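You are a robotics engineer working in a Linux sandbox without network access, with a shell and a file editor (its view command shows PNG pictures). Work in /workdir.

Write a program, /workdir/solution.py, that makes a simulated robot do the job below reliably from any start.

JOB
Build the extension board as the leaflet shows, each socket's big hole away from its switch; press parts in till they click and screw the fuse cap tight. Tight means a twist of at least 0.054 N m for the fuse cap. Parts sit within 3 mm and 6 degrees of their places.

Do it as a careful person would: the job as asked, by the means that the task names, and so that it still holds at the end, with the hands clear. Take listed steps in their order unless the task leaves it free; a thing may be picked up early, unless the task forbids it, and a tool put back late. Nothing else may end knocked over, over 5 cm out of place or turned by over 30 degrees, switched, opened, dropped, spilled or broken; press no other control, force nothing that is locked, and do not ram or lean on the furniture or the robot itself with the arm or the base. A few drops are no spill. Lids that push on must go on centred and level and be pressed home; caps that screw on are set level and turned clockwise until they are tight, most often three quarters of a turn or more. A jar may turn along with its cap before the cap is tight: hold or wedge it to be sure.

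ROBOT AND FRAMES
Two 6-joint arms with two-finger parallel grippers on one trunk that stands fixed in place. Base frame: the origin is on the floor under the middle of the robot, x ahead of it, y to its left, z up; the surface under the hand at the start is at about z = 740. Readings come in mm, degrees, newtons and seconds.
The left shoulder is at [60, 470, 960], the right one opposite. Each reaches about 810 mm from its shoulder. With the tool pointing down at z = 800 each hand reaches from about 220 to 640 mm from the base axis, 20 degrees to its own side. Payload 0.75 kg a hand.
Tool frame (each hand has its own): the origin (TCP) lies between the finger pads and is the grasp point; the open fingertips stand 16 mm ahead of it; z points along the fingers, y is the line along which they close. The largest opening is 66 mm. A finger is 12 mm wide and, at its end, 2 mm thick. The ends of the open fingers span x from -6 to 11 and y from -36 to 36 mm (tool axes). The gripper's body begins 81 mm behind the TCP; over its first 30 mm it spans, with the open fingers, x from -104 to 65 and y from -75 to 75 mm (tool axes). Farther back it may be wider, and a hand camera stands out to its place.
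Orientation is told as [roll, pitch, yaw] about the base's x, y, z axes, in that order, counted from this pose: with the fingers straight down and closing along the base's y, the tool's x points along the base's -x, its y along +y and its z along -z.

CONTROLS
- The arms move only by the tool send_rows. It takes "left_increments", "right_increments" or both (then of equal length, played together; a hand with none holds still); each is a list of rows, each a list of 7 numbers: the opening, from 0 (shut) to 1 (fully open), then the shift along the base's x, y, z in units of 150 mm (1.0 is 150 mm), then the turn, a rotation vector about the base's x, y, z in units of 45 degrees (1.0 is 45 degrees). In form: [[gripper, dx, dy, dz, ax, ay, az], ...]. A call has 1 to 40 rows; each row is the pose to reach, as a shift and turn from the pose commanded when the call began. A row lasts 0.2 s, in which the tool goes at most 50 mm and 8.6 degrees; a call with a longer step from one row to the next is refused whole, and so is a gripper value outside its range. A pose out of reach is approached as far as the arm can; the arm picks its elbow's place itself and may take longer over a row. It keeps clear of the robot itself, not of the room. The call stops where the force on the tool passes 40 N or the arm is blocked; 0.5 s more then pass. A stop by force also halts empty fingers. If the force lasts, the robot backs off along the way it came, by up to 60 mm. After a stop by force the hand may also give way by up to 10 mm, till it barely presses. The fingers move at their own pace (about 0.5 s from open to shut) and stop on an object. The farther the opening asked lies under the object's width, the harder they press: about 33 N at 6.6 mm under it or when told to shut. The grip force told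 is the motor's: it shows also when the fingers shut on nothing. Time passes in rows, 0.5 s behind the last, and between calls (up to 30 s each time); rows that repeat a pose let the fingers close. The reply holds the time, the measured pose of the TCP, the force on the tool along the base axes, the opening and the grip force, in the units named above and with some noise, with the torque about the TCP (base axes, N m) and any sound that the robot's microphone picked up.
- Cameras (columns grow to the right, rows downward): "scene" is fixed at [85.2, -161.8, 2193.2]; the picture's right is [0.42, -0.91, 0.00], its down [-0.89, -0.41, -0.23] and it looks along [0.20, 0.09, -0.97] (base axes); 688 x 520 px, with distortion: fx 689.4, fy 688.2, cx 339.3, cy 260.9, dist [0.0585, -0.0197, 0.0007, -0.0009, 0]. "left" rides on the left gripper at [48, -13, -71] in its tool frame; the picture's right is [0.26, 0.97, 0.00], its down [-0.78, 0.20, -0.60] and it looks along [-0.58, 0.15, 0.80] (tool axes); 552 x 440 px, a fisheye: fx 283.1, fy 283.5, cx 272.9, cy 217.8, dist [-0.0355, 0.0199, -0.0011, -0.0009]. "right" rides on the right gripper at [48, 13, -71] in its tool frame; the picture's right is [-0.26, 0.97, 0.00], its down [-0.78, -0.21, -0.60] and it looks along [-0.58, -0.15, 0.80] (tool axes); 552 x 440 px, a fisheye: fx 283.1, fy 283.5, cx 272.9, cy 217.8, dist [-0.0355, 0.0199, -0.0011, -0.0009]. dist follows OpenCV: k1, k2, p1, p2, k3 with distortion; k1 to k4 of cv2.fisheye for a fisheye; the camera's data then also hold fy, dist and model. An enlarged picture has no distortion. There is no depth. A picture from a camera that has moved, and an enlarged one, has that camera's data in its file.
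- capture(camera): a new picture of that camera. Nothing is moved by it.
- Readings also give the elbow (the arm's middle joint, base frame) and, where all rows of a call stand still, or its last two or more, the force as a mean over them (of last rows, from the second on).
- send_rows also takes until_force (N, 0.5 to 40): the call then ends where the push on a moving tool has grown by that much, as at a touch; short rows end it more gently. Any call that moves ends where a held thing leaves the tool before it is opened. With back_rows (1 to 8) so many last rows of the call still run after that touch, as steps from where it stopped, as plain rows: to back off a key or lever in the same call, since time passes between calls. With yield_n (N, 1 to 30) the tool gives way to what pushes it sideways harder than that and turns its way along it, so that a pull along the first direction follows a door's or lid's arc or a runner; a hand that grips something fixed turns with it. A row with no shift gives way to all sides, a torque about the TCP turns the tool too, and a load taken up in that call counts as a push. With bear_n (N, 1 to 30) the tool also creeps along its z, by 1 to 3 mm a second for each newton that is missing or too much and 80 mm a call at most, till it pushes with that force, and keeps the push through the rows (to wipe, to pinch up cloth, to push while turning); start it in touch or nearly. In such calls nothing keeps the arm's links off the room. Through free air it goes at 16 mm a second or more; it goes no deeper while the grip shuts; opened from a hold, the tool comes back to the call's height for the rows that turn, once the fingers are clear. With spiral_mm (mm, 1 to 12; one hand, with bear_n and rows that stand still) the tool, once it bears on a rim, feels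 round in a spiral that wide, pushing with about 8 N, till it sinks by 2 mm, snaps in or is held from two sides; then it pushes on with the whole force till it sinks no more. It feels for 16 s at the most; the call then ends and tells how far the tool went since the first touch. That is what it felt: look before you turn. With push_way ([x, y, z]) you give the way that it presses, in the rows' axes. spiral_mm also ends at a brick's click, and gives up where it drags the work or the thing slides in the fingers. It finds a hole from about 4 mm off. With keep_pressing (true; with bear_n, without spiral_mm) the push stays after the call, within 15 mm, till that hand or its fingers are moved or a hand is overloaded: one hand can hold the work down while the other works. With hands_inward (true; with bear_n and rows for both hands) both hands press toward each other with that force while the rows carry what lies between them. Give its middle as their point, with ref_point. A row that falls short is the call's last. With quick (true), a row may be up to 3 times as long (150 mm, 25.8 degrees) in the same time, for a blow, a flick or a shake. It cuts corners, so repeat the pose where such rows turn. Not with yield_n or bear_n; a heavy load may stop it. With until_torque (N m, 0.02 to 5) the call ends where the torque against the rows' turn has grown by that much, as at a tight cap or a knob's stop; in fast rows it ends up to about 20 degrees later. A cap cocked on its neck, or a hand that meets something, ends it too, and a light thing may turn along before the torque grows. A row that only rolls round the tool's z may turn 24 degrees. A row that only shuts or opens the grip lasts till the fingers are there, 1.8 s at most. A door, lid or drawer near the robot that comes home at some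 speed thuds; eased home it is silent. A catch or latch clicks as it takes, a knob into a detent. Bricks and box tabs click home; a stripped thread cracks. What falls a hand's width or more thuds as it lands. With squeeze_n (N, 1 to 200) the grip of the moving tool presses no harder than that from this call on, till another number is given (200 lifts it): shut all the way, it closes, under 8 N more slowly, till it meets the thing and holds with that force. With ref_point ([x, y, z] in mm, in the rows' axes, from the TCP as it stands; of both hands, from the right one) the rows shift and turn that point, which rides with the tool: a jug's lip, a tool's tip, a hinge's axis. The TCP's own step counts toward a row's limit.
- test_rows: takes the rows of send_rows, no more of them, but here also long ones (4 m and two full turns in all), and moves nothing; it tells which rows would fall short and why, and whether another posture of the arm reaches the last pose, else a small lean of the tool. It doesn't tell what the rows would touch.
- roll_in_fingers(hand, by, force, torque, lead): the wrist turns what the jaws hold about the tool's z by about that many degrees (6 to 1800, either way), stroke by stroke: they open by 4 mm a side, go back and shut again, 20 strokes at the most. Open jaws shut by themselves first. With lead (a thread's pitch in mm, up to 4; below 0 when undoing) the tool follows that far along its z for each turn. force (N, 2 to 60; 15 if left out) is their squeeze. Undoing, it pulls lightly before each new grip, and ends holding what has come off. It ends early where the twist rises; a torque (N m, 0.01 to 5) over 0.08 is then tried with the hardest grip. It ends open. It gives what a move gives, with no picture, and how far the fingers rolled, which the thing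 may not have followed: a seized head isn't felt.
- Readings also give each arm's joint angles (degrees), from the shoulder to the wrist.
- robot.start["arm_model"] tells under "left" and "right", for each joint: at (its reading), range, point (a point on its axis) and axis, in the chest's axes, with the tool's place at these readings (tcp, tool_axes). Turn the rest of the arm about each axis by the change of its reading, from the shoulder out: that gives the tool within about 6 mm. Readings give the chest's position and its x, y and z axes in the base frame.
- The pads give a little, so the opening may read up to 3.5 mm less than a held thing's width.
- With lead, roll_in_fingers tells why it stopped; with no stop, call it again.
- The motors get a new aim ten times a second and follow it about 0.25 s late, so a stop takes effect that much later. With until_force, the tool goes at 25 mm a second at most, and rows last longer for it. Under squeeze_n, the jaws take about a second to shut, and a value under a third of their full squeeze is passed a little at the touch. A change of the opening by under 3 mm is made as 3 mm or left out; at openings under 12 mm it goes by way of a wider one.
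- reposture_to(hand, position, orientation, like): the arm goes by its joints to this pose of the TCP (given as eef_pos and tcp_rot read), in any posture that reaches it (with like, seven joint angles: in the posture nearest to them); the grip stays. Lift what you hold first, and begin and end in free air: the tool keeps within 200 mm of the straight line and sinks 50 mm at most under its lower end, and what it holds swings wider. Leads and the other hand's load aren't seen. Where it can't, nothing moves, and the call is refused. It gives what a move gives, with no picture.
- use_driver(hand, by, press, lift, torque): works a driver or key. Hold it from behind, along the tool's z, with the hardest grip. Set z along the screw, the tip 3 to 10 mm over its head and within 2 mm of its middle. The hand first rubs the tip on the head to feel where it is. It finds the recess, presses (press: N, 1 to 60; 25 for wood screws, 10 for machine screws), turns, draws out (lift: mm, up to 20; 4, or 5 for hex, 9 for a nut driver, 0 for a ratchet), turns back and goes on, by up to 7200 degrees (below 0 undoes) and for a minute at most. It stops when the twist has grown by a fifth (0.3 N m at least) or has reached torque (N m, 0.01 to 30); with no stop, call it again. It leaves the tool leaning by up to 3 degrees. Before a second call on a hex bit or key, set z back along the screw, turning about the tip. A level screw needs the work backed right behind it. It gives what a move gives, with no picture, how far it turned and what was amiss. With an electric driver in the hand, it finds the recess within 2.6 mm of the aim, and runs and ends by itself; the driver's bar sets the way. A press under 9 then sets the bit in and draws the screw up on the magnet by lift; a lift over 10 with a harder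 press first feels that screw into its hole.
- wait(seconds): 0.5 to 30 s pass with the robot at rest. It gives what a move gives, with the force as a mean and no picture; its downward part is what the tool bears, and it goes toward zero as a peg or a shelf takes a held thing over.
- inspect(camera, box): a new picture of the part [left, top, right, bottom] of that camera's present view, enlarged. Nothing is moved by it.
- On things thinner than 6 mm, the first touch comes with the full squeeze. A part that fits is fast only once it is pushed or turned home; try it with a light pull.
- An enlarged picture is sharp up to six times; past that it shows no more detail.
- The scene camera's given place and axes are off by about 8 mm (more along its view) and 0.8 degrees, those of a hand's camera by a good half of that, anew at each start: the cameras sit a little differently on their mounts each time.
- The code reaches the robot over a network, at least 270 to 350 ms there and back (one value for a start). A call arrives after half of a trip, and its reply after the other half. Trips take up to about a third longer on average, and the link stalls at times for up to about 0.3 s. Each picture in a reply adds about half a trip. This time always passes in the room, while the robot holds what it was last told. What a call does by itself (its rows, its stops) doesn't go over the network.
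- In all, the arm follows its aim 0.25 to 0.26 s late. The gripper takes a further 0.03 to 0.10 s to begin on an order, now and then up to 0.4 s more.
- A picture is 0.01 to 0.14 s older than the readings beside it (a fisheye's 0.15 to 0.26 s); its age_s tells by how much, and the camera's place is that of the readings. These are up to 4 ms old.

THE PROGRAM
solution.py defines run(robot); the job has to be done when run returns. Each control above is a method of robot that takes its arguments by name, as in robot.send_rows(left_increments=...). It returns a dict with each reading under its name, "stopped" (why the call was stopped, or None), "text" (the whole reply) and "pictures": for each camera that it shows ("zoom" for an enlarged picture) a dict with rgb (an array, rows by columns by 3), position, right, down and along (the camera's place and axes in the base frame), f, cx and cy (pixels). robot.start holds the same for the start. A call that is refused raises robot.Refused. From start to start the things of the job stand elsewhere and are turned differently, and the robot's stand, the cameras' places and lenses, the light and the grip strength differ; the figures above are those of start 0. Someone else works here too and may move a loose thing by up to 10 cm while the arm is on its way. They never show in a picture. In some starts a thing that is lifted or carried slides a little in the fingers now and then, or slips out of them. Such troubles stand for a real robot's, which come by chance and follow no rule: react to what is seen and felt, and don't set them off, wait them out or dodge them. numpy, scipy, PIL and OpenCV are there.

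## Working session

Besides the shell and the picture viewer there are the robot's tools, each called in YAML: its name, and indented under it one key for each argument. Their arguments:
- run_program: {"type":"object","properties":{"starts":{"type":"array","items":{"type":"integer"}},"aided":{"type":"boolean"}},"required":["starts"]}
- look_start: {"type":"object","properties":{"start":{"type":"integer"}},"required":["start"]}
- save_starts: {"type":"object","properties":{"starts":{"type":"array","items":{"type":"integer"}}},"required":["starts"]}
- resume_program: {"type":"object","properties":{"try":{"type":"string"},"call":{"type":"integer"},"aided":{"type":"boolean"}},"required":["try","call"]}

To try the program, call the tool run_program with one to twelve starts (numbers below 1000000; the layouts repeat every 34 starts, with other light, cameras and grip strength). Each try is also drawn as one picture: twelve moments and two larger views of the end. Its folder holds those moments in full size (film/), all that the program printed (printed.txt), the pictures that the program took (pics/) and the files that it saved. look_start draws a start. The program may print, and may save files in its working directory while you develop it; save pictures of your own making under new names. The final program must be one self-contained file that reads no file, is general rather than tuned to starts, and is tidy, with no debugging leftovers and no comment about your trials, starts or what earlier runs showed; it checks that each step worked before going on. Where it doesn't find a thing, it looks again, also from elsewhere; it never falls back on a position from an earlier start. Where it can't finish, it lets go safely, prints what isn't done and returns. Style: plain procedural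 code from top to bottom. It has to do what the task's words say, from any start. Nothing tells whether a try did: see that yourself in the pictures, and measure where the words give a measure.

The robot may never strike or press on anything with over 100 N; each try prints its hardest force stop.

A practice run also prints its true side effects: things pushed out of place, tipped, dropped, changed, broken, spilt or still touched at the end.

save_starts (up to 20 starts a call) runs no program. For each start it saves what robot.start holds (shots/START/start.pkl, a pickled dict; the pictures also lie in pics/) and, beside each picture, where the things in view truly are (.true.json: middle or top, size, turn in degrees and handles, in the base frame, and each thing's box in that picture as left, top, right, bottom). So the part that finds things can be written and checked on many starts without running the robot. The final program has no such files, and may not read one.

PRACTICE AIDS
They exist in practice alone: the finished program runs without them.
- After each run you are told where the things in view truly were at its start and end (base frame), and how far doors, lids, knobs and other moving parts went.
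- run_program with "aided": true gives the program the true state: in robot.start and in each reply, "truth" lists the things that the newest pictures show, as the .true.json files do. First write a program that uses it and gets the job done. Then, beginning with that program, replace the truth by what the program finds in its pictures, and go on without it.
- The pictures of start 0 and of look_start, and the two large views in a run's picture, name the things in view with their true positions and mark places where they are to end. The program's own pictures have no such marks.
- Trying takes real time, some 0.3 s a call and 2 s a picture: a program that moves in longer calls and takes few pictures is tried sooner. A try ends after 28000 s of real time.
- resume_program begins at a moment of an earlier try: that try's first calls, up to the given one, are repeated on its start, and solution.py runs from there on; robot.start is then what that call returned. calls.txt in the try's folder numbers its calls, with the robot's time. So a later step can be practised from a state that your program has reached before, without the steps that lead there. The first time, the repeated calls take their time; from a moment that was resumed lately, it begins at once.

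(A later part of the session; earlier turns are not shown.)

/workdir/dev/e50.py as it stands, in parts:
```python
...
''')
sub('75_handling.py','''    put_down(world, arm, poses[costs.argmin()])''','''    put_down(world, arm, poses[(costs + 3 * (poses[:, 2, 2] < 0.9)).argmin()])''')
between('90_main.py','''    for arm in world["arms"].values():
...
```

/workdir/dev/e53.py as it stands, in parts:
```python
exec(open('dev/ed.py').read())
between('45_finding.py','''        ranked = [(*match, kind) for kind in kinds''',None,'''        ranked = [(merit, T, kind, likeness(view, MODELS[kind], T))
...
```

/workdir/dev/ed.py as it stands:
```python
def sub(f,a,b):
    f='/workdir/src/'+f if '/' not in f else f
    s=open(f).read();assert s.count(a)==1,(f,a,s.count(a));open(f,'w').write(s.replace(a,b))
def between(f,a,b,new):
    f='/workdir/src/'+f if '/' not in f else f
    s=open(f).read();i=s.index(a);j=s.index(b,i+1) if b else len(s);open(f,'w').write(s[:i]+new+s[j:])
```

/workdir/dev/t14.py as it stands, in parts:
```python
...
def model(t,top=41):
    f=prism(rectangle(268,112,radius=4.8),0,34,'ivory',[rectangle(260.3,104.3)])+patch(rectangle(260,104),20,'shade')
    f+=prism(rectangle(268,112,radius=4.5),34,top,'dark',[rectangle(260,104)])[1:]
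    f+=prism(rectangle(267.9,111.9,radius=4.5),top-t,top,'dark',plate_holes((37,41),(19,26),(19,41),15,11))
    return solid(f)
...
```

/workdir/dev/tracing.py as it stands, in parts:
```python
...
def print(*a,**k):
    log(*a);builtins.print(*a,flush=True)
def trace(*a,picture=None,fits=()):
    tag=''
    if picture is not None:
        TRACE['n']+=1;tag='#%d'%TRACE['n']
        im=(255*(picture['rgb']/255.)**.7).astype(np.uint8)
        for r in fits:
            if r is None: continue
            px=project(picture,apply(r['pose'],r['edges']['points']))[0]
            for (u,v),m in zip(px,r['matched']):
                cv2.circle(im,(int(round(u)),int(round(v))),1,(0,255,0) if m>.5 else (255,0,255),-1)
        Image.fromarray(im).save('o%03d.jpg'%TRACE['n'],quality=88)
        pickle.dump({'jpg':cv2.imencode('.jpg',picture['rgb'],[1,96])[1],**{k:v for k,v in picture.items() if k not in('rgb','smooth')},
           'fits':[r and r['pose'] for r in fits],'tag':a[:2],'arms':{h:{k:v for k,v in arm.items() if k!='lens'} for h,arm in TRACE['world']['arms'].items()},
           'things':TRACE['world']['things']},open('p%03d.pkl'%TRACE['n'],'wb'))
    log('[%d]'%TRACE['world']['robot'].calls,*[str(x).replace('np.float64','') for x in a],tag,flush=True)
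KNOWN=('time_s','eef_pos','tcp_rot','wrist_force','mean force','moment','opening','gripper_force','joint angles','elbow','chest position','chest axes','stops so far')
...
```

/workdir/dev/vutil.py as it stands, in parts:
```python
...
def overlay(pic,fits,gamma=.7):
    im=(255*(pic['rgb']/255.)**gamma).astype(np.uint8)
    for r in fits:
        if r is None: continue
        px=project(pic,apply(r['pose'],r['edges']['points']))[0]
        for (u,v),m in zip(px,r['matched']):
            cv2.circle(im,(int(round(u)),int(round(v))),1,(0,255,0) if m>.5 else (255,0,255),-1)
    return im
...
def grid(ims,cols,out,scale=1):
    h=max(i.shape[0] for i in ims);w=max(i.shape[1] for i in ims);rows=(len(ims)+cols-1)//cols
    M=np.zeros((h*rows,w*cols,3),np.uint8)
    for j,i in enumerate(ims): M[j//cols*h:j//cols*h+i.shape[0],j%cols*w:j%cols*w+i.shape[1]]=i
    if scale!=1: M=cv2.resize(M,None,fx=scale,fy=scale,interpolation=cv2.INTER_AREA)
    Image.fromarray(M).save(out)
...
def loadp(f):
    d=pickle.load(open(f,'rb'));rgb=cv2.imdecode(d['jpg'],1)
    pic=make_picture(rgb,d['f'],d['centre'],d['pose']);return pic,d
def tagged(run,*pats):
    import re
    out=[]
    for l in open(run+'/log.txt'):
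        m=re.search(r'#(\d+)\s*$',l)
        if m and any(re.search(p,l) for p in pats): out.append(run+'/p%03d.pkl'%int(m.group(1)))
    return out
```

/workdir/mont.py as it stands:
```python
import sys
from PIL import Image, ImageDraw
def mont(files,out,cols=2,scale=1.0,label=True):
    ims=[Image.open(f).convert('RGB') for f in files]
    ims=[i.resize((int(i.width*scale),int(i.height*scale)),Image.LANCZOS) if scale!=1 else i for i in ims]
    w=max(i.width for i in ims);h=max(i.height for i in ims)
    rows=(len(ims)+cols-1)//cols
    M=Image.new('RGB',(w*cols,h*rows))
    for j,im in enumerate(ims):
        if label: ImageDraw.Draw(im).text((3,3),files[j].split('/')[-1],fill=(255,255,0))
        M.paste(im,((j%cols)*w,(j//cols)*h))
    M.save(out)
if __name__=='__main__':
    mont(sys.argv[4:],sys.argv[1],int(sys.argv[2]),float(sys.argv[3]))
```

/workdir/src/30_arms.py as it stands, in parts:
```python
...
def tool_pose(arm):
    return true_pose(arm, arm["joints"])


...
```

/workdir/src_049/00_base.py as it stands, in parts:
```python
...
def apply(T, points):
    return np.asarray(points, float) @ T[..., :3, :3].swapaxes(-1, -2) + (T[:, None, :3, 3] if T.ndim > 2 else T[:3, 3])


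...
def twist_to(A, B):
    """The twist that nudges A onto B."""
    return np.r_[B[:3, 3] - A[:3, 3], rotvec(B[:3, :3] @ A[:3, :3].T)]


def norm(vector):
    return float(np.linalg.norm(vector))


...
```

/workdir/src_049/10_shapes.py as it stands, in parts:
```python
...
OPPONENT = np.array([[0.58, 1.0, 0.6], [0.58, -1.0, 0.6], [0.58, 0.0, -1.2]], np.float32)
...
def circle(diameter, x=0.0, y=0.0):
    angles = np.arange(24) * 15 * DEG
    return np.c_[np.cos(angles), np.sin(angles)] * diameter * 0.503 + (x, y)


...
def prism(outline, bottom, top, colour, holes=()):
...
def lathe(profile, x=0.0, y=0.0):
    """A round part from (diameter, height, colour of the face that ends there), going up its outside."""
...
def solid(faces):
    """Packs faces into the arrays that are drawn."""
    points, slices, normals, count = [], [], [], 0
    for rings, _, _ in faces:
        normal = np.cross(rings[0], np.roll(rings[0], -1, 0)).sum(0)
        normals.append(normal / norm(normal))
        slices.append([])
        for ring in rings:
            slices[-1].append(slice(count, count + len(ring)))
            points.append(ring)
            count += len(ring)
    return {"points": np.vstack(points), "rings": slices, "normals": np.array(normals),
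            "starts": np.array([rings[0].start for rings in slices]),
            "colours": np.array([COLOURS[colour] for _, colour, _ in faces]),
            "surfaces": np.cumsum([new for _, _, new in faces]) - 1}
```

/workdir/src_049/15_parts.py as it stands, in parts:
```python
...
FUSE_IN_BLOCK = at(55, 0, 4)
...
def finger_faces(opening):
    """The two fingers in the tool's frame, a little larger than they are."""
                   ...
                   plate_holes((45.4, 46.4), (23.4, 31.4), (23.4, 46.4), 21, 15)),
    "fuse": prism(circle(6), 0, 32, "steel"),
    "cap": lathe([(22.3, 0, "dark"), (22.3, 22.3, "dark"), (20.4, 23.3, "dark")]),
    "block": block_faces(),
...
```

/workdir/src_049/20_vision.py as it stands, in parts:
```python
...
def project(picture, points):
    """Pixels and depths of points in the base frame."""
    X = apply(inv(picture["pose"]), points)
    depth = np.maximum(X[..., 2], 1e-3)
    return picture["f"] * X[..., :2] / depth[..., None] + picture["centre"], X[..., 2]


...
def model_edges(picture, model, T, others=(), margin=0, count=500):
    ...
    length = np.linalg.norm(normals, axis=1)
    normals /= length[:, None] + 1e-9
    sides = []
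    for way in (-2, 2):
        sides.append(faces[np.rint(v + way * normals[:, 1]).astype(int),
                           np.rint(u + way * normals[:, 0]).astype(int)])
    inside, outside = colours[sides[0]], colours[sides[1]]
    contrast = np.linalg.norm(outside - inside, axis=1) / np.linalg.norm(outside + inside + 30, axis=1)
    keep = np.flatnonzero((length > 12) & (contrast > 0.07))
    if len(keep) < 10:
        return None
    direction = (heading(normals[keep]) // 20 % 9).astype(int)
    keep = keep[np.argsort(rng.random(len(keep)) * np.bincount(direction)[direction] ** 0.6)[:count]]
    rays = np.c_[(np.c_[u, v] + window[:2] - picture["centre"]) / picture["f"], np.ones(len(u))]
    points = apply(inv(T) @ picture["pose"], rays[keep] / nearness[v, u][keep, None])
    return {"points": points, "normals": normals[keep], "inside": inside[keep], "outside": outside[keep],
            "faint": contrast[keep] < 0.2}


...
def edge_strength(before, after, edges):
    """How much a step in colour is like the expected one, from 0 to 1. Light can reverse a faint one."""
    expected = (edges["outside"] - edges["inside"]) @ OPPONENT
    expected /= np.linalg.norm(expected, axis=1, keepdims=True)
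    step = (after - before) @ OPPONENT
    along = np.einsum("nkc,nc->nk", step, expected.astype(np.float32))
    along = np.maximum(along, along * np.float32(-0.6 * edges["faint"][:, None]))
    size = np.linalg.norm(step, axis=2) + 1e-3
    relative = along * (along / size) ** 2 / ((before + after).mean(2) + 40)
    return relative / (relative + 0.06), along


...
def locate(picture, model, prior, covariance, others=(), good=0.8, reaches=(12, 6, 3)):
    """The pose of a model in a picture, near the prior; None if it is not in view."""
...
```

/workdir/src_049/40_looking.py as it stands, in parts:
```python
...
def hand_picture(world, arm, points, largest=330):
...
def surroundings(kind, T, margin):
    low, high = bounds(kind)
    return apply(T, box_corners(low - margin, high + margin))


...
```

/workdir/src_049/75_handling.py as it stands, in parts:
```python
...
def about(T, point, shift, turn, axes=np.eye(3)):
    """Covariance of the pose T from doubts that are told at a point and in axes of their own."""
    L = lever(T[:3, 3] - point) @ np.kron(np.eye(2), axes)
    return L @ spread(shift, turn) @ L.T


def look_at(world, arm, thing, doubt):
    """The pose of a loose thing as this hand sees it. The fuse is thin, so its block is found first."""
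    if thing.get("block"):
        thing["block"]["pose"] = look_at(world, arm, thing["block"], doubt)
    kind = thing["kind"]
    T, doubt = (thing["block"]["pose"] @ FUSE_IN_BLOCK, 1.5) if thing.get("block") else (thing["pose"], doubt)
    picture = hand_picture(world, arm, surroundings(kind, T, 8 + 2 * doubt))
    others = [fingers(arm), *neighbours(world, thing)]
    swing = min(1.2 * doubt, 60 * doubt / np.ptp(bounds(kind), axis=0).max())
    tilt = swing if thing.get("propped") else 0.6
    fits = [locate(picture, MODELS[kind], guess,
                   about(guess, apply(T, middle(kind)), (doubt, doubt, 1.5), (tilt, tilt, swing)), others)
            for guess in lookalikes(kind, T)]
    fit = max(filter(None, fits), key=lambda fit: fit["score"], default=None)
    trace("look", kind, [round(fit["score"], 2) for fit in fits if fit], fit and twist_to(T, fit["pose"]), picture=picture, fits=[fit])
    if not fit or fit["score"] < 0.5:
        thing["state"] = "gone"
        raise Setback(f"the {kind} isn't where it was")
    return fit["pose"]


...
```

View /workdir/v/a.png

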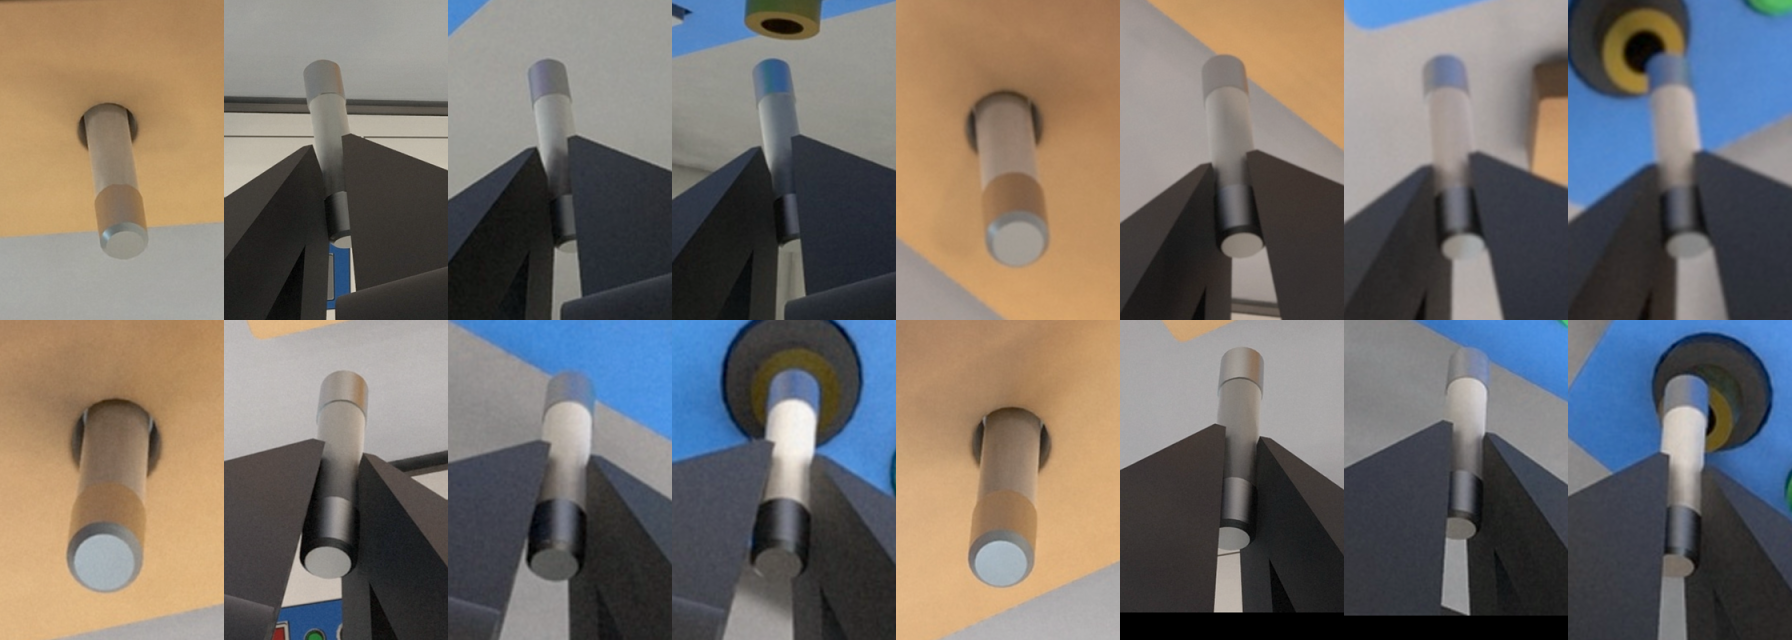

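```bash
cd /workdir && python3 - <<'E'
exec(open('dev/ed.py').read())
sub('20_vision.py','''    keep = np.flatnonzero((length > 12) & (contrast > 0.07))
''','''    shiny = np.any([colours[side] is None for side in ()], 0) if False else (np.array([model_shiny(side) for side in sides]).any(0))
    keep = np.flatnonzero((length > 12) & ((contrast > 0.07) | shiny))
''')
sub('20_vision.py','''    shiny = np.any([colours[side] is None for side in ()], 0) if False else (np.array([model_shiny(side) for side in sides]).any(0))
''','''    shiny = np.isin(sides, np.flatnonzero(model["shiny"]) + 1).any(0)
''')
sub('20_vision.py','''"faint": contrast[keep] < 0.2}''','''"faint": contrast[keep] < 0.2, "shiny": shiny[keep]}''')
sub('20_vision.py','''    """How much a step in colour is like the expected one, from 0 to 1. Light can reverse a faint one."""
    expected = (edges["outside"] - edges["inside"]) @ OPPONENT
    expected /= np.linalg.norm(expected, axis=1, keepdims=True)
''','''    """How much a step in colour is like the expected one, from 0 to 1.

    Light can reverse a faint step, and shiny metal can show any colour.
    """
    expected = (edges["outside"] - edges["inside"]) @ OPPONENT
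    expected /= np.linalg.norm(expected, axis=1, keepdims=True) + 1e-9
''')
sub('20_vision.py','''    size = np.linalg.norm(step, axis=2) + 1e-3
''','''    size = np.linalg.norm(step, axis=2) + 1e-3
    along[edges["shiny"]] = size[edges["shiny"]]
''')
sub('10_shapes.py','''            "surfaces": np.cumsum''','''            "shiny": np.array([colour == "steel" for _, colour, _ in faces]),
            "surfaces": np.cumsum''')
E
cat > dev/f2.py <<'E'
exec(open('/workdir/dev/vutil.py').read())
def fuse(L,ch=0.6,d=5.8):
    return solid(lathe([(6-2*ch,0,'steel'),(6,ch,'steel'),(6,L,'steel'),(d,L+.05,'white'),(d,32-L-.05,'white'),(6,32-L,'steel'),(6,32-ch,'steel'),(6-2*ch,32,'steel')]))
data=[]
for run in ['runs/048_start0','runs/048_start9','runs/049_start10','runs/049_start5']:
    for f in tagged(run,'in hand fuse')[:1]:
        pic,d=loadp(f);arm=[a for a in d['arms'].values() if a['held']][0];data.append((pic,arm))
ims=[]
for L in (5,5.5,6,6.5,7):
    m=fuse(L);out=[]
    for pic,arm in data:
        tool=tool_pose(arm);T=tool@inv(arm['grasp'])
        cov=about(T,apply(tool,(2,0,11)),(1.1,.8,1.1),(.7,2,.7),tool[:3,:3])
        fit=locate(pic,m,T,cov,[(solid(finger_faces(7)),tool)],good=.9)
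        out.append((round(fit['score'],2),twist_to(inv(arm['grasp']),inv(tool)@fit['pose'])[[0,1,2,4]]))
        if L in(5.5,6.5):
            px=project(pic,apply(T,[(0,0,0),(0,0,32)]))[0];c=px.mean(0);r=max(np.ptp(px,axis=0).max()*.7,60)
            M=np.float32([[300/r,0,300-c[0]*300/r],[0,300/r,300-c[1]*300/r]])
            ims.append(cv2.warpAffine(overlay(pic,[fit]),M,(600,600),flags=cv2.INTER_CUBIC)[:,190:410])
    print(L,*out)
grid(ims,8,'v/a.png',1)
E
python3 dev/f2.py | sed 's/np.float64//g;s/array//g'
```

```text
5 ((0.63), ([-0.51,  0.15, -0.23, -0.54])) ((0.51), ([-1.93, -0.95,  0.48, -3.61])) ((0.74), ([-1.05,  1.09, -0.78, -1.02])) ((0.73), ([-1.27, -0.51, -0.54,  1.79]))
5.5 ((0.69), ([-0.49,  0.18, -0.3 , -0.43])) ((0.61), ([-0.2 , -0.84, -0.29, -1.11])) ((0.78), ([-1.99,  0.97, -0.25, -2.11])) ((0.7), ([-0.72, -0.63, -0.76,  2.83]))
6 ((0.66), ([-1.49,  0.06, -0.31, -1.14])) ((0.66), ([-0.23, -0.84, -0.12, -1.05])) ((0.75), ([-1.07,  1.08, -0.75, -1.06])) ((0.78), ([ 0.25, -0.69, -1.29,  4.25]))
6.5 ((0.71), ([-0.78,  0.12, -0.63,  0.13])) ((0.72), ([-0.25, -0.86, -0.31, -1.28])) ((0.87), ([-1.08,  1.08, -0.68, -0.82])) ((0.79), ([ 0.21, -0.7 , -1.2 ,  2.79]))
7 ((0.9), ([-0.46,  0.14, -0.44, -0.17])) ((0.85), ([-0.42, -0.84, -0.14, -1.47])) ((0.91), ([-1.07,  1.05, -0.75, -1.05])) ((0.8), ([-0.23, -0.53,  0.04,  0.13]))
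```

View /workdir/v/a.png

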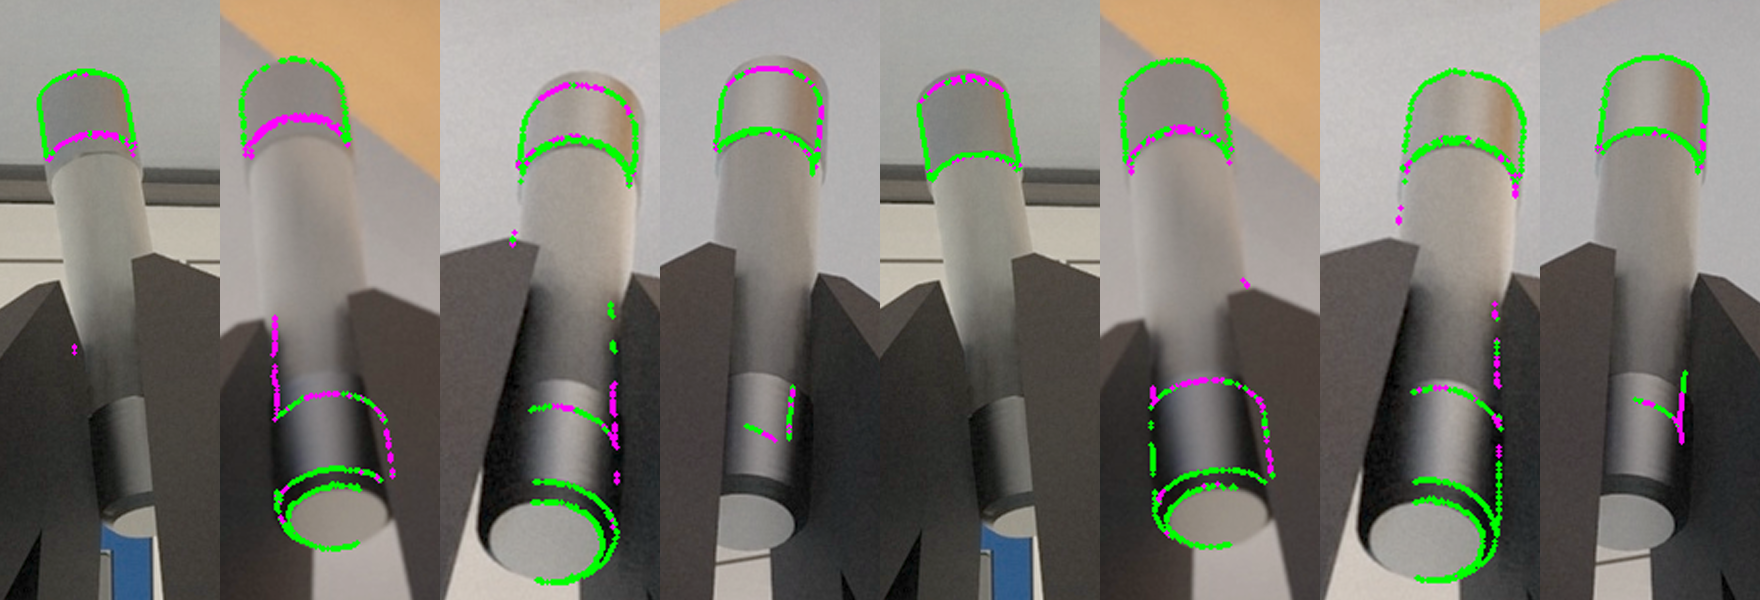

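```bash
cd /workdir && python3 - <<'E'
exec(open('dev/ed.py').read())
sub('15_parts.py','''    "fuse": prism(circle(6), 0, 32, "steel"),
''','''    "fuse": lathe([(4.8, 0, "steel"), (6, 0.6, "steel"), (6, 7, "steel"), (5.8, 7.1, "white"), (5.8, 24.9, "white"),
                   (6, 25, "steel"), (6, 31.4, "steel"), (4.8, 32, "steel")]),
''')
between('75_handling.py','''    """The pose of a loose thing as this hand sees it.''','''    picture = hand_picture(world, arm, surroundings(kind, T, 8''','''    """The pose of a loose thing as this hand sees it. The fuse is hard to see, so its block stands for it."""
    if thing.get("block"):
        thing["block"]["pose"] = look_at(world, arm, thing["block"], doubt)
        return thing["block"]["pose"] @ FUSE_IN_BLOCK
    kind, T = thing["kind"], thing["pose"]
''')
E
awk '/===== 18/{f=1} f' runs/049_start10/log.txt | grep -v -E "corners|found" | cut -c1-170 | head -75
```

```text
[904] ===== 18 cap 
[904] plan cap right False 4.0 22.3 [ 312.63 -175.87  740.  ] [293.38  -3.2  740.  ] tilts [0, 0] 
[907] look cap [(0.86)] [-3.37 -1.5  -0.23 -0.33  0.06 -4.58] #240
[910] at grasp [-0.27 -0.09  0.68  0.33  0.01  0.25] [ 0.5 -0.1  1.3] 
[911] shut 20.0 22.3 [ 0.01 -0.52  0.56  0.21 -0.18  0.25] [ 0.2 -0.2  7. ] 
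[913] in hand cap [0.31 0.85 0.68] [-0.43 -0.52 -0.65 -0.22  0.17 -0.16] #241
[915] in hand cap [0.8  0.75 0.67] [-0.43 -0.52 -0.65 -0.22  0.17 -0.16] #242
[917] put down [-1.27  0.8   0.12  0.01 -0.14  0.56] [ 0.1 -2.1  8.7] 
[919] plan cap left True 0.0 22.3 [293.38  -3.2  740.  ] [458.69 323.67 797.91] tilts [0, 0] 
[922] look cap [(0.91)] [-1.63  0.31 -0.37  0.01  0.17  2.64] #243
[924] at grasp [ 1.42 -0.16  0.07  0.    0.1  -0.08] [ 0.1 -0.9  2.1] 
[925] shut 20.2 22.3 [ 2.27  0.52 -0.    0.2  -0.15 -0.18] [ 0.2 -0.7  6.2] 
[927] in hand cap [0.53 0.9  0.73] [ 0.07  1.12 -0.06  0.49 -0.02 -0.1 ] #244
[929] in hand cap [0.78 0.73 0.68] [ 0.07  1.12 -0.06  0.49 -0.02 -0.1 ] #245
[929] board 0.82 [ 0.28  0.01 -0.19 -0.09  0.14  0.02] #246
CHECKPOINT above18 929
[931] in hand cap [0.56 0.46 0.51] [ 0.07  1.12 -0.06  0.49 -0.02 -0.1 ] #247
[931] board 0.86 [ 0.07 -0.16 -0.44 -0.   -0.06  0.  ] #248
[936] above [-0.71  0.71] [-2.2  -3.34 -8.75 -6.59 -7.13  0.28] 
[937] dipped [-3.01 -3.52 -2.73 -6.71 -7.36  0.14] [-5.1  3.9 21.2] 
[938] stage [-2.11 -2.89 -2.81 -6.59 -7.46  0.34] [-1.9  3.1 21.2] 
[941] in hand cap [0.26 0.38 0.4 ] [  0.39   1.11  -2.95   0.22 -14.3   -0.01] #249
[941] board 0.75 [ 0.96 -0.7  -0.37 -0.16  0.08  0.25] #250
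[941] in? 13.9 [-3.17  2.51 12.27 -6.55 -7.5  -0.21] 
[945] in hand cap [0.25 0.42 0.47] [ -0.56   1.13  -2.63   0.24 -16.09  -0.19] #251
[945] board 0.82 [-0.91  0.6   0.3   0.03  0.05 -0.33] #252
[947] above [0. 1.] [ -0.13  -0.71  -1.34 -10.16   0.04  -0.05] 
[948] dipped [ -1.    -0.16   1.77 -10.17   0.05  -0.15] [ 1.1 -0.1  1.9] 
[949] stage [ -0.13   1.75   2.48 -10.07  -0.06  -0.17] [ 6.3 -1.5 -3.5] 
[950] stage [ 0.1   1.77  2.6  -5.25  0.12 -0.12] [ 7.3 -1.5 -2.6] 
[951] stage [-0.12  1.46  3.32 -0.24 -0.31 -0.18] [ 7.  -1.9 -3.1] 
[952] stage [-0.33  1.09  3.11 -0.03 -0.31 -0.08] [-2.6  1.1  0.5] 
[955] in hand cap [0.28 0.26 0.4 ] [  1.02   1.12  -2.63  -0.02 -12.6   -0.32] #253
[955] board 0.86 [-0.08  0.28  0.3  -0.   -0.03 -0.09] #254
[955] in? 4.8 [-0.93 -0.82  4.79  0.03 -0.31 -0.09] 
[955] TRIES cap 2 
[957] stroke 80.0 148.6848407757562 [0.5  0.17 0.82] [0.03, -0.08, 0.0] [0.6 0.2 0.6] 20.0 
[965] board 0.89 [-0.46  0.22 -0.2  -0.05  0.03  0.16] #255
[965] seat cap [0.38 0.63] [array([-0.17,  0.09, -3.06, -0.49,  0.37,  0.06]), array([  1.14,   2.81,  12.35, -20.49,  -7.59,  -4.02])] #256
Setback: the cap lies outside its place.
[975] plan cap left True 0.4 22.3 [461.41 322.95 804.17] [458.55 323.92 797.32] tilts [22, 0] 
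[977] look cap [(0.54)] [-0.43  3.86 -0.62 -0.43 -0.31  8.22] #258
[980] at grasp [-0.32 -0.4  -0.28  0.05  0.   -0.14] [ 0.4 -0.2  2.3] 
[981] shut 20.2 22.3 [-1.04 -0.88 -1.07 -0.09  0.28  0.01] [-2.8  1.4  3. ] 
[983] in hand cap [0.42 0.48 0.55] [-4.25  0.31  4.43  0.6  -7.25 -0.  ] #259
[985] in hand cap [0.27 0.4  0.65] [-5.28  0.87  9.02  1.95  2.52 -0.2 ] #260
[985] board 0.83 [ 0.46 -0.58  0.22  0.16  0.03 -0.1 ] #261
CHECKPOINT above18 985
[987] in hand cap [0.56 0.4  0.5 ] [-5.28  0.87  9.02  1.95  2.52 -0.2 ] #262
[987] board 0.87 [-0.31  0.04 -0.78 -0.08 -0.    0.1 ] #263
[992] above [-0.71  0.71] [-0.67  2.71  1.68 -7.55 -6.68 -0.06] 
[992] dipped [-0.67  2.71  1.68 -7.55 -6.68 -0.06] [1.3 0.4 7.2] 
[993] stage [-0.15  2.58  1.47 -7.62 -6.9   0.21] [2.  0.6 2.2] 
[994] stage [ 1.8   2.    0.1  -4.02 -3.46  0.05] [ 6.9 -1.8 -1.7] 
[995] stage [ 0.88  2.09  1.2  -0.33  0.06  0.08] [ 6.3 -1.7 -2.7] 
[996] stage [-1.41  1.2   0.99 -0.24  0.05 -0.11] [ 0.7 -0.9 -0.4] 
[998] in hand cap [0.84 0.47 0.7 ] [-5.28  0.87  9.02  1.95  2.52 -0.2 ] #264
[998] board 0.86 [ 0.3  -0.14  0.57  0.18 -0.26  0.08] #265
[998] in? 6.7 [-3.8  -2.62  6.64 -0.71  0.08 -0.2 ] 
[1001] in hand cap [0.69 0.51 0.54] [-5.28  0.87  9.02  1.95  2.52 -0.2 ] #266
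[1001] board 0.87 [-0.42  0.38 -0.04 -0.04  0.08 -0.03] #267
[1006] above [0. 1.] [ -0.3    1.38   2.3  -10.53   0.19  -0.23] 
[1006] dipped [ -0.3    1.38   2.3  -10.53   0.19  -0.23] [ 1.1 -0.4  1.9] 
[1007] stage [ -2.03   3.27  -0.01 -10.52  -0.13  -0.06] [ 5.8 -2.1 -2.5] 
[1008] stage [-0.04  3.08  0.6  -5.52  0.17 -0.19] [ 6.3 -1.4 -2.3] 
[1009] stage [-1.19  2.95  0.86 -0.5   0.35 -0.25] [ 6.  -1.6 -1.9] 
[1010] stage [-1.21  2.6   0.86 -0.4   0.35 -0.25] [-2.3  0.5 -0.6] 
[1012] in hand cap [0.69 0.5  0.6 ] [-5.28  0.87  9.02  1.95  2.52 -0.2 ] #268
[1012] board 0.88 [ 0.33 -0.33  0.2  -0.04  0.01 -0.03] #269
[1012] in? 7.3 [-2.02 -4.59  7.18 -0.78  0.69 -0.13] 
[1015] in hand cap [0.7  0.46 0.64] [-5.28  0.87  9.02  1.95  2.52 -0.2 ] #270
[1015] board 0.84 [-0.    0.42 -0.02 -0.03  0.15 -0.04] #271
[1017] above [0.71 0.71] [-0.55 -0.3  -3.13 -7.16  7.06 -0.  ] 
[1019] dipped [-0.25 -0.17  2.18 -7.06  7.05 -0.02] [ 0.5 -0.7  2.5] 
[1020] stage [ 0.74  0.92  3.48 -7.16  7.25 -0.11] [ 4.8 -2.7 -0.8] 
```

```bash
cd /workdir && python3 mont.py v/a.png 4 0.8 runs/049_start10/o{244,247,249,253,256,258,260,264}.jpg
```

```text
(no output)
```

View /workdir/v/a.png

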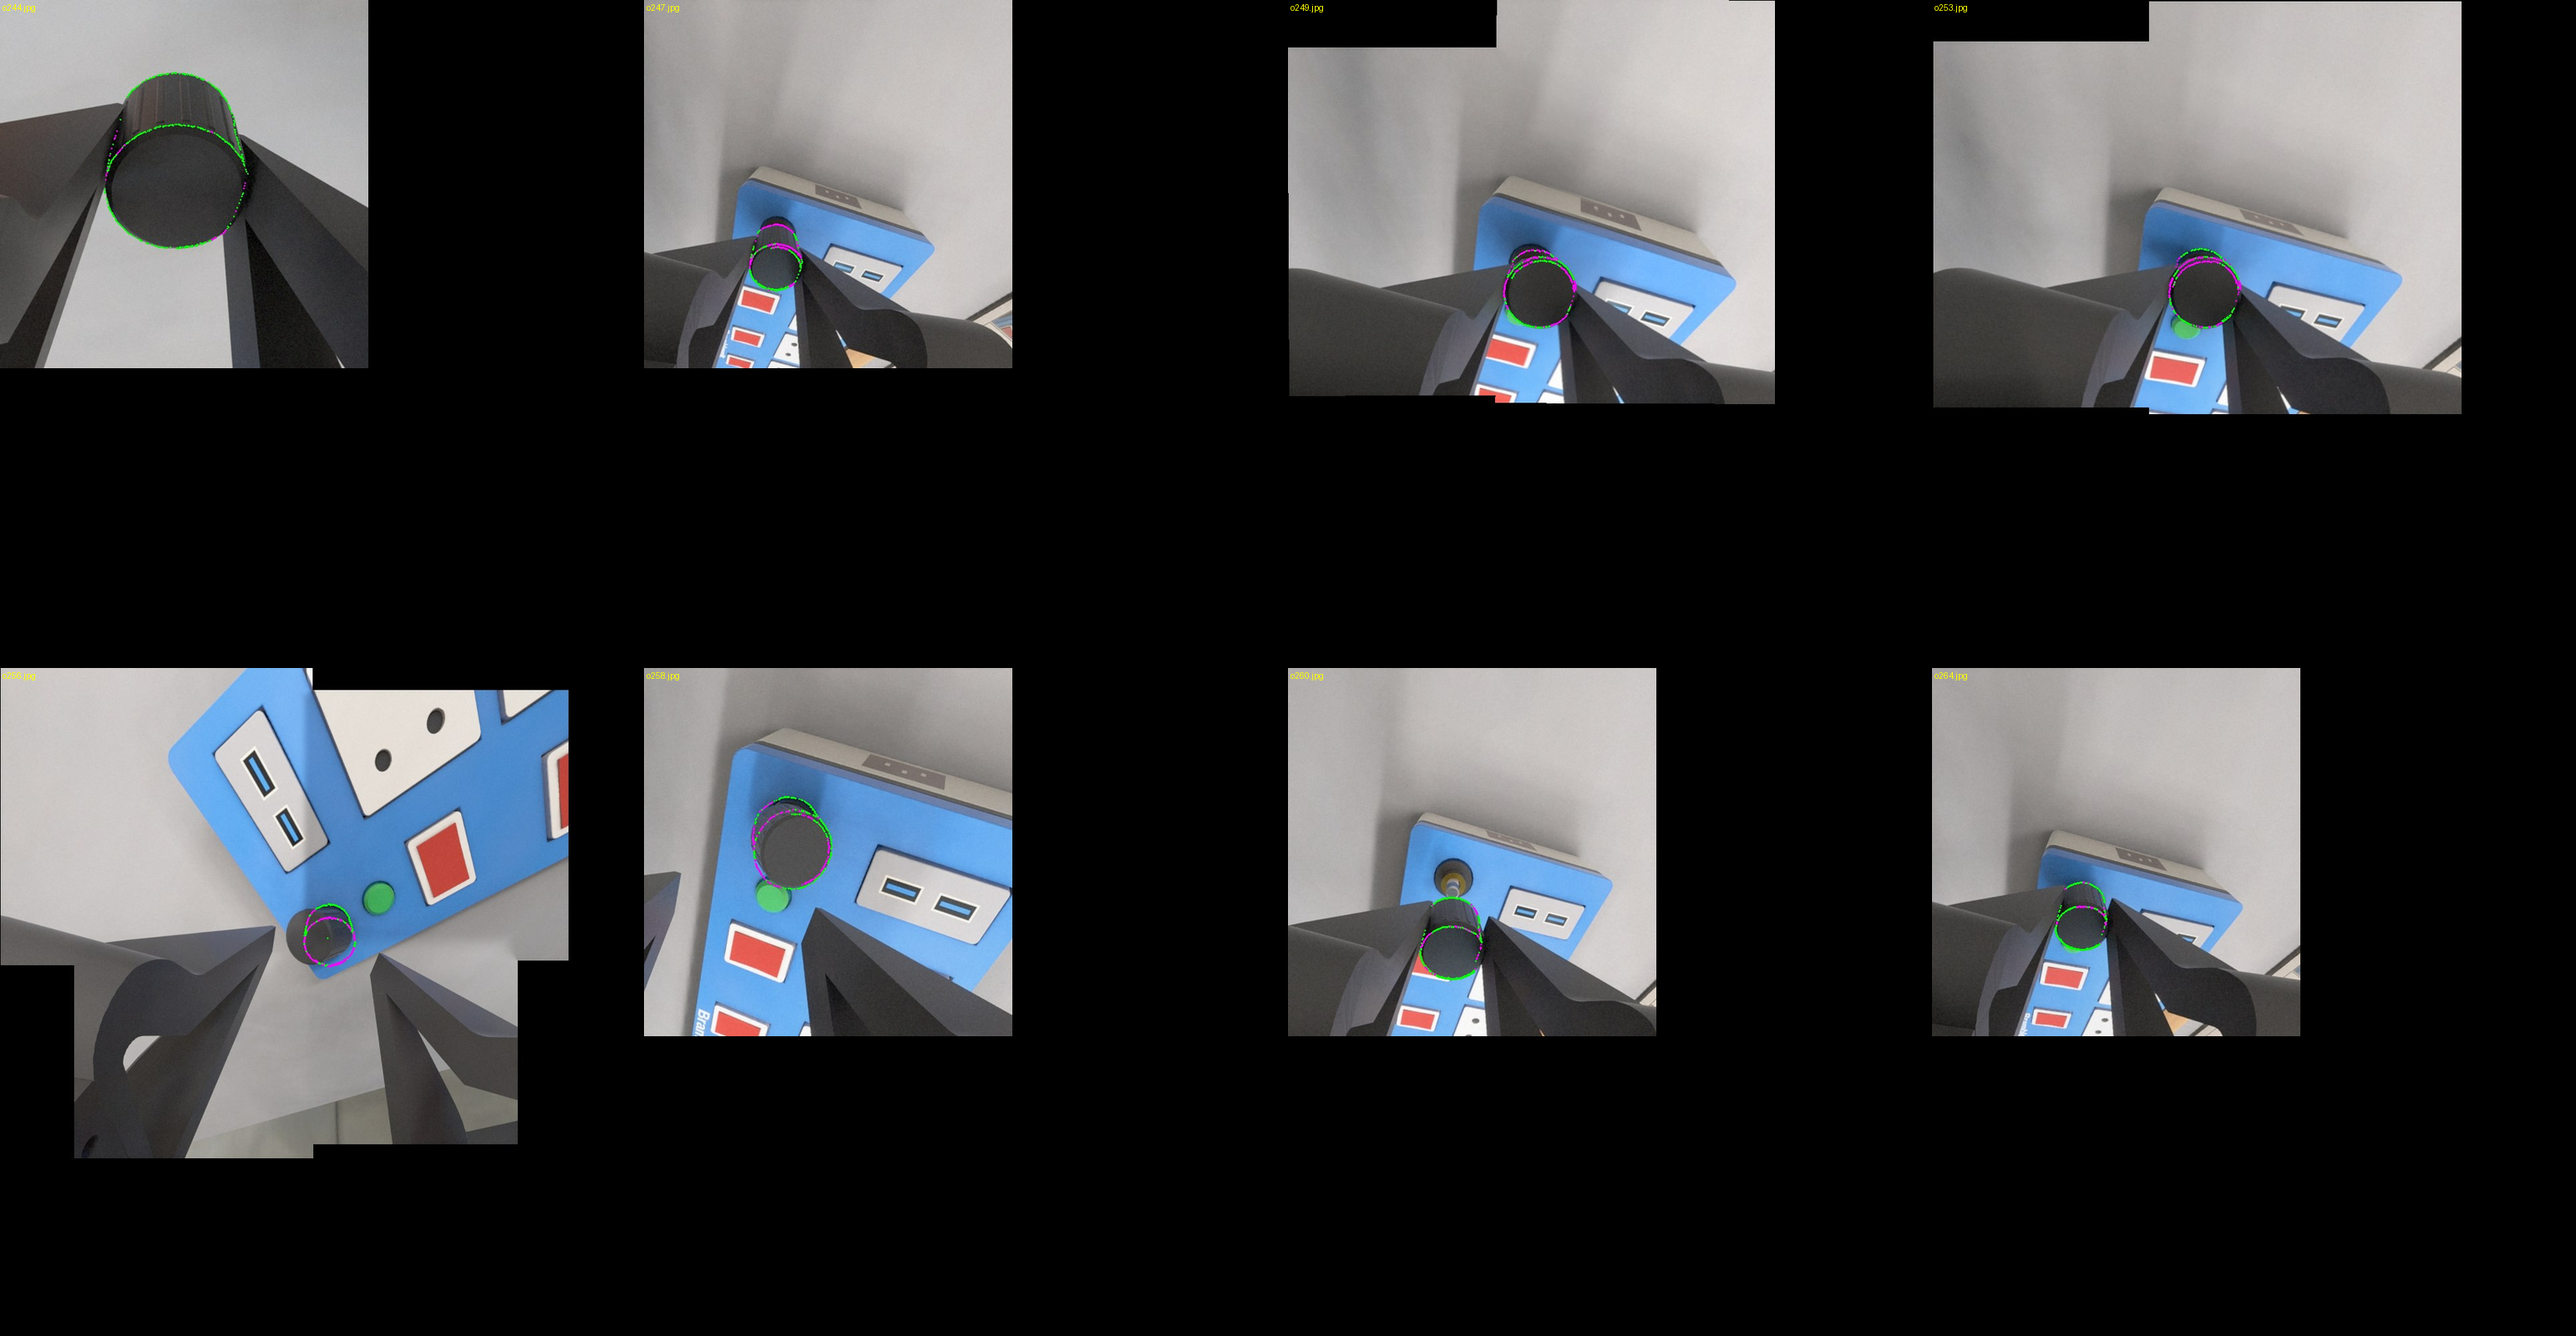

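```bash
cd /workdir && for s in 049_start10 049_start15 049_start19 049_start21 049_start3 049_start7 048_start9; do echo "== $s"; awk '/===== 4 /{f=1} /TRIES/{if(f)exit} f' runs/$s/log.txt | grep -E "in hand|board|above|dipped|stage|in\?" | grep -v CHECK | sed -E 's/^\[[0-9]+\] //; s/ +/ /g; s/\[ /[/g' | cut -c1-110 | awk '/^above/{n++} n<=1' | tail -n +4 | head -13; done
```

```text
== 049_start10
in hand frame [0.76 0.8 0.71] [-1.44 1.21 -0.18 -0.4 0.17 0.01] #65
board 0.52 [1.13 0.68 -1.42 -0.27 0.19 -0.04] #66
above [1 -1] [-2.69 -2.32 -2.12 3.61 1.44 0.01] 
dipped [-3.86 -1.52 4.42 3.4 1.53 -0.01] [-2.4 1. 0.6] 
stage [2.83 -2.78 2.83 3.73 1.45 0.11] [-4.9 3.2 -0.2] 
stage [3.18 -2.76 2.2 3.37 -0.3 0.22] [3.4 -1.1 1.1] 
stage [4.28 1.65 1.1 3.77 -0.51 0.02] [8.7 -3.9 -3.4] 
stage [3.72 3.33 1.93 1.54 -0.52 -0.13] [-5.5 2. 1.5] 
stage [4.48 2.74 0.95 -0.17 -0.32 -0.15] [-6.4 4.6 4.3] 
in hand frame [0.67 0.67 0.63] [-1.44 1.21 -0.18 -0.4 0.17 0.01] #67
board 0.4 [-2.21 -2.95 1.4 0.15 -0. 0.27] #68
in? 3.5 [-0.16 -0.32 2.17 -0.27 -0.46 -0.33] 
in hand frame [0.68 0.74 0.67] [-1.43 1.09 -0.46 -0.08 0.29 -0.09] #69
== 049_start15
in hand frame [0.69 0.7 0.64] [-0.75 -1.41 0.53 -0.06 -0.17 0.09] #83
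board 0.53 [0.74 0.19 -0.84 -0.02 0.31 -0.09] #84
above [-1 -1] [-1.77 -2.85 -2.37 3.9 -1.48 -0.43] 
dipped [-1.85 -1.86 3.88 3.8 -1.33 0.01] [-1.8 0.7 1.1] 
stage [1.06 -4.61 4.01 3.95 -1.35 -0.58] [5.2 -5.3 -3.5] 
stage [1.17 -4.09 3.35 3.84 0.24 -0.68] [-3.9 1.9 -0.5] 
stage [1.17 1.9 2.84 3.9 0.1 0.15] [6.2 -3.5 -2.5] 
stage [1.36 2.06 4.05 2.03 0.01 0.15] [-4.9 1.9 1.8] 
stage [0.99 1.76 2.57 0.04 0.09 0.21] [-5.1 2.9 3.2] 
stage [0.76 1.89 2.64 -0.27 0.17 0.21] [-8.9 4.8 5.7] 
in hand frame [0.53 0.68 0.67] [-0.55 -1.11 -0.42 -0.34 -0.05 0.16] #85
board 0.44 [-0.19 -0.54 1.65 0.18 -0.05 0.72] #86
in? 1.4 [-0.23 -0.62 0.98 -0.15 0.1 -0.58] 
== 049_start19
in hand frame [0.69 0.68 0.63] [0.05 0.57 3.86 0.66 0.17 0.19] #76
board 0.46 [0.64 -0.6 -0.45 0.27 0.05 0.13] #77
above [1 1] [-2.12 -3.42 -2.17 -3.88 1.66 -0.01] 
dipped [-2.59 -2.18 3.81 -3.88 1.56 0.19] [1.3 -0.8 0.6] 
stage [1.87 -5.57 5.33 -4.17 1.67 -0.23] [-8.3 10.9 1.1] 
stage [2.71 -3.7 5.34 -4. 0.37 -0.25] [7.8 -8.5 -3.5] 
stage [3.6 -0.75 4.42 -4.11 -0.03 -0.28] [-8.2 9.1 2.1] 
stage [3.88 1.08 4.07 -1.92 -0.08 -0.06] [8. -9.9 -2.6] 
stage [3.97 1.64 2.25 -0.23 -0.21 0.01] [6.4 -7. 0.1] 
stage [3.35 1.46 0.06 0.36 -0.72 0.17] [8.7 -10.6 -1.5] 
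in hand frame [0.58 0.5 0.47] [0.05 0.57 3.86 0.66 0.17 0.19] #78
board 0.47 [0.81 -2.02 0.82 0.01 -0.07 0.25] #79
in? 4.4 [-0.4 0.11 2.46 0.29 -0.74 -0.08] 
== 049_start21
in hand frame [0.68 0.69 0.58] [0.3 0.31 0.72 0.79 -0.38 0.34] #69
board 0.62 [1.39 -0.51 -1.2 -0.4 0.28 0.02] #70
above [1 -1] [-3.51 -2.9 -4.13 3.74 1.24 0.04] 
dipped [-4.11 -2.66 4.4 3.66 1.36 0.08] [1. 0.1 1.8] 
stage [-2.69 -4.02 7.16 3.45 1.96 0.04] [-5.3 7.3 2. ] 
stage [-0.67 -5.39 2.77 4.06 -0.23 0.27] [3.7 -2.6 -2.7] 
stage [-0.58 -3.65 3.3 4.16 -0.2 0.59] [8.8 -3.3 -1.6] 
stage [0.7 -1.03 0.57 2.06 -0.54 0.38] [-4.2 6.1 6.2] 
stage [4.22 -0.1 0.23 0.55 -0.65 0.35] [-6.5 4.9 7.2] 
in hand frame [0.41 0.63 0.59] [0.14 0.87 0.41 -0.43 0.58 0.35] #71
board 0.5 [-2.42 -2.52 1.78 0.08 0.03 -0.08] #72
in? 4.8 [0.05 2.98 2.8 1.6 0.22 0.34] 
in hand frame [0.79 0.73 0.72] [0.14 0.87 0.41 -0.43 0.58 0.35] #73
== 049_start3
in hand frame [0.83 0.76 0.7 ] [-1.46 -1.08 0.34 0.15 -0.21 0.01] #89
board 0.5 [0.64 -0.39 -0.34 -0.02 0.39 -0. ] #90
above [-1 1] [-2.2 -3.22 -1.28 -4.11 -1.71 -0.01] 
dipped [-2.45 -2.58 3.71 -4.1 -1.7 -0.11] [0.5 -1. 0.8] 
stage [1.66 -1.87 4.4 -3.8 -1.8 -0.21] [8.9 -6.1 -4.4] 
stage [2.27 -1.77 3.04 -3.95 -0.11 -0.35] [-6.8 3.7 0.2] 
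stage [2.22 1.04 3.31 -4.22 0.51 -0.53] [-9.5 4.2 1. ] 
stage [1.73 3.62 4.35 -2.04 0.21 -0.66] [7.3 -5.6 -3.5] 
stage [1.72 3.99 1.96 0.25 0.09 -0.68] [4.6 -3.7 -0.5] 
stage [1.51 3.3 1.78 0.34 0.09 -0.48] [7.4 -3.8 -0.4] 
in hand frame [0.51 0.72 0.66] [-1.56 -0.83 0.17 -0.76 0.02 -0.39] #91
board 0.49 [4.23 0.68 0.79 0.08 0.01 -0.09] #92
in? 3.7 [0.12 -0.33 2.37 1.15 0.13 0.01] 
== 049_start7
in hand frame [0.72 0.75 0.7 ] [1.85 -0.33 -0.27 -0.44 0.2 -0.11] #82
board 0.61 [0.28 -0.03 0.05 0.08 0.01 0.05] #83
above [-1 1] [-4.29 -2.6 -3.37 -3.43 -1.93 -0.05] 
dipped [-3.74 -1.65 3.03 -3.32 -2.02 -0.01] [-0.2 -0.9 1.1] 
stage [1.83 -0.74 4.45 -3.6 -2.03 0.38] [5.7 -6.5 -3.5] 
stage [3.56 0.61 1.03 -3.05 -0.34 0.42] [-5.5 7. 1. ] 
stage [5.46 7.93 2.51 -3.04 -0.15 0.4 ] [-6.7 6.5 0.2] 
stage [5.98 8.78 2.38 -1.25 0.17 0.27] [7.6 -9.1 -3.1] 
stage [5.67 8.97 1.91 1.05 -0.21 -0. ] [7. -6.2 -3.2] 
stage [5.35 7.81 2.03 1.04 -0.31 0.2 ] [3.2 -0.1 -1.4] 
in hand frame [0.35 0.68 0.64] [2.05 0.15 -0.55 -0.03 1.76 -0.13] #84
board 0.64 [-0.32 -0.38 -0.14 0.07 -0.07 0.13] #85
in? 5.8 [-3.72 9.58 3.4 0.47 0.88 -0.05] 
== 048_start9
in hand frame [0.84 0.8 0.72] [0.91 0.82 0.46 0.13 -0.24 0.03] #71
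board 0.74 [-0.09 -0.47 -0.06 -0. -0.01 -0.09] #72
above [-1 -1] [-3.38 -1.86 -2.1 3.62 -1.52 0.08] 
dipped [-3.72 -1.74 4.81 3.61 -1.53 0.11] [-0.4 0.5 0.6] 
stage [0.81 -1.58 4.5 4.13 -1.57 0.18] [-7.9 11.6 0.6] 
stage [2.79 -1.69 3.2 3.91 0.15 0.29] [7.1 -7.8 -3.2] 
stage [4.54 -0.34 3.49 3.83 0.45 0.07] [-8.5 9.7 1.5] 
stage [6.37 0.95 1.86 0.35 0.46 0.02] [6.6 -7.5 -0.5] 
stage [4.16 0.29 0.74 -0.15 0.52 0.04] [7.6 -9.5 -1.6] 
in hand frame [0.56 0.71 0.68] [0.9 0.44 0.32 0.65 0.32 0.11] #73
board 0.61 [1.63 -0.99 0.24 0.05 -0.07 0.02] #74
in? 5.8 [-2.73 0.15 2.63 -0.62 1.14 -0.05] 
in hand frame [0.73 0.76 0.7 ] [0.97 0.58 0.31 0.31 0.43 -0.09] #75
```

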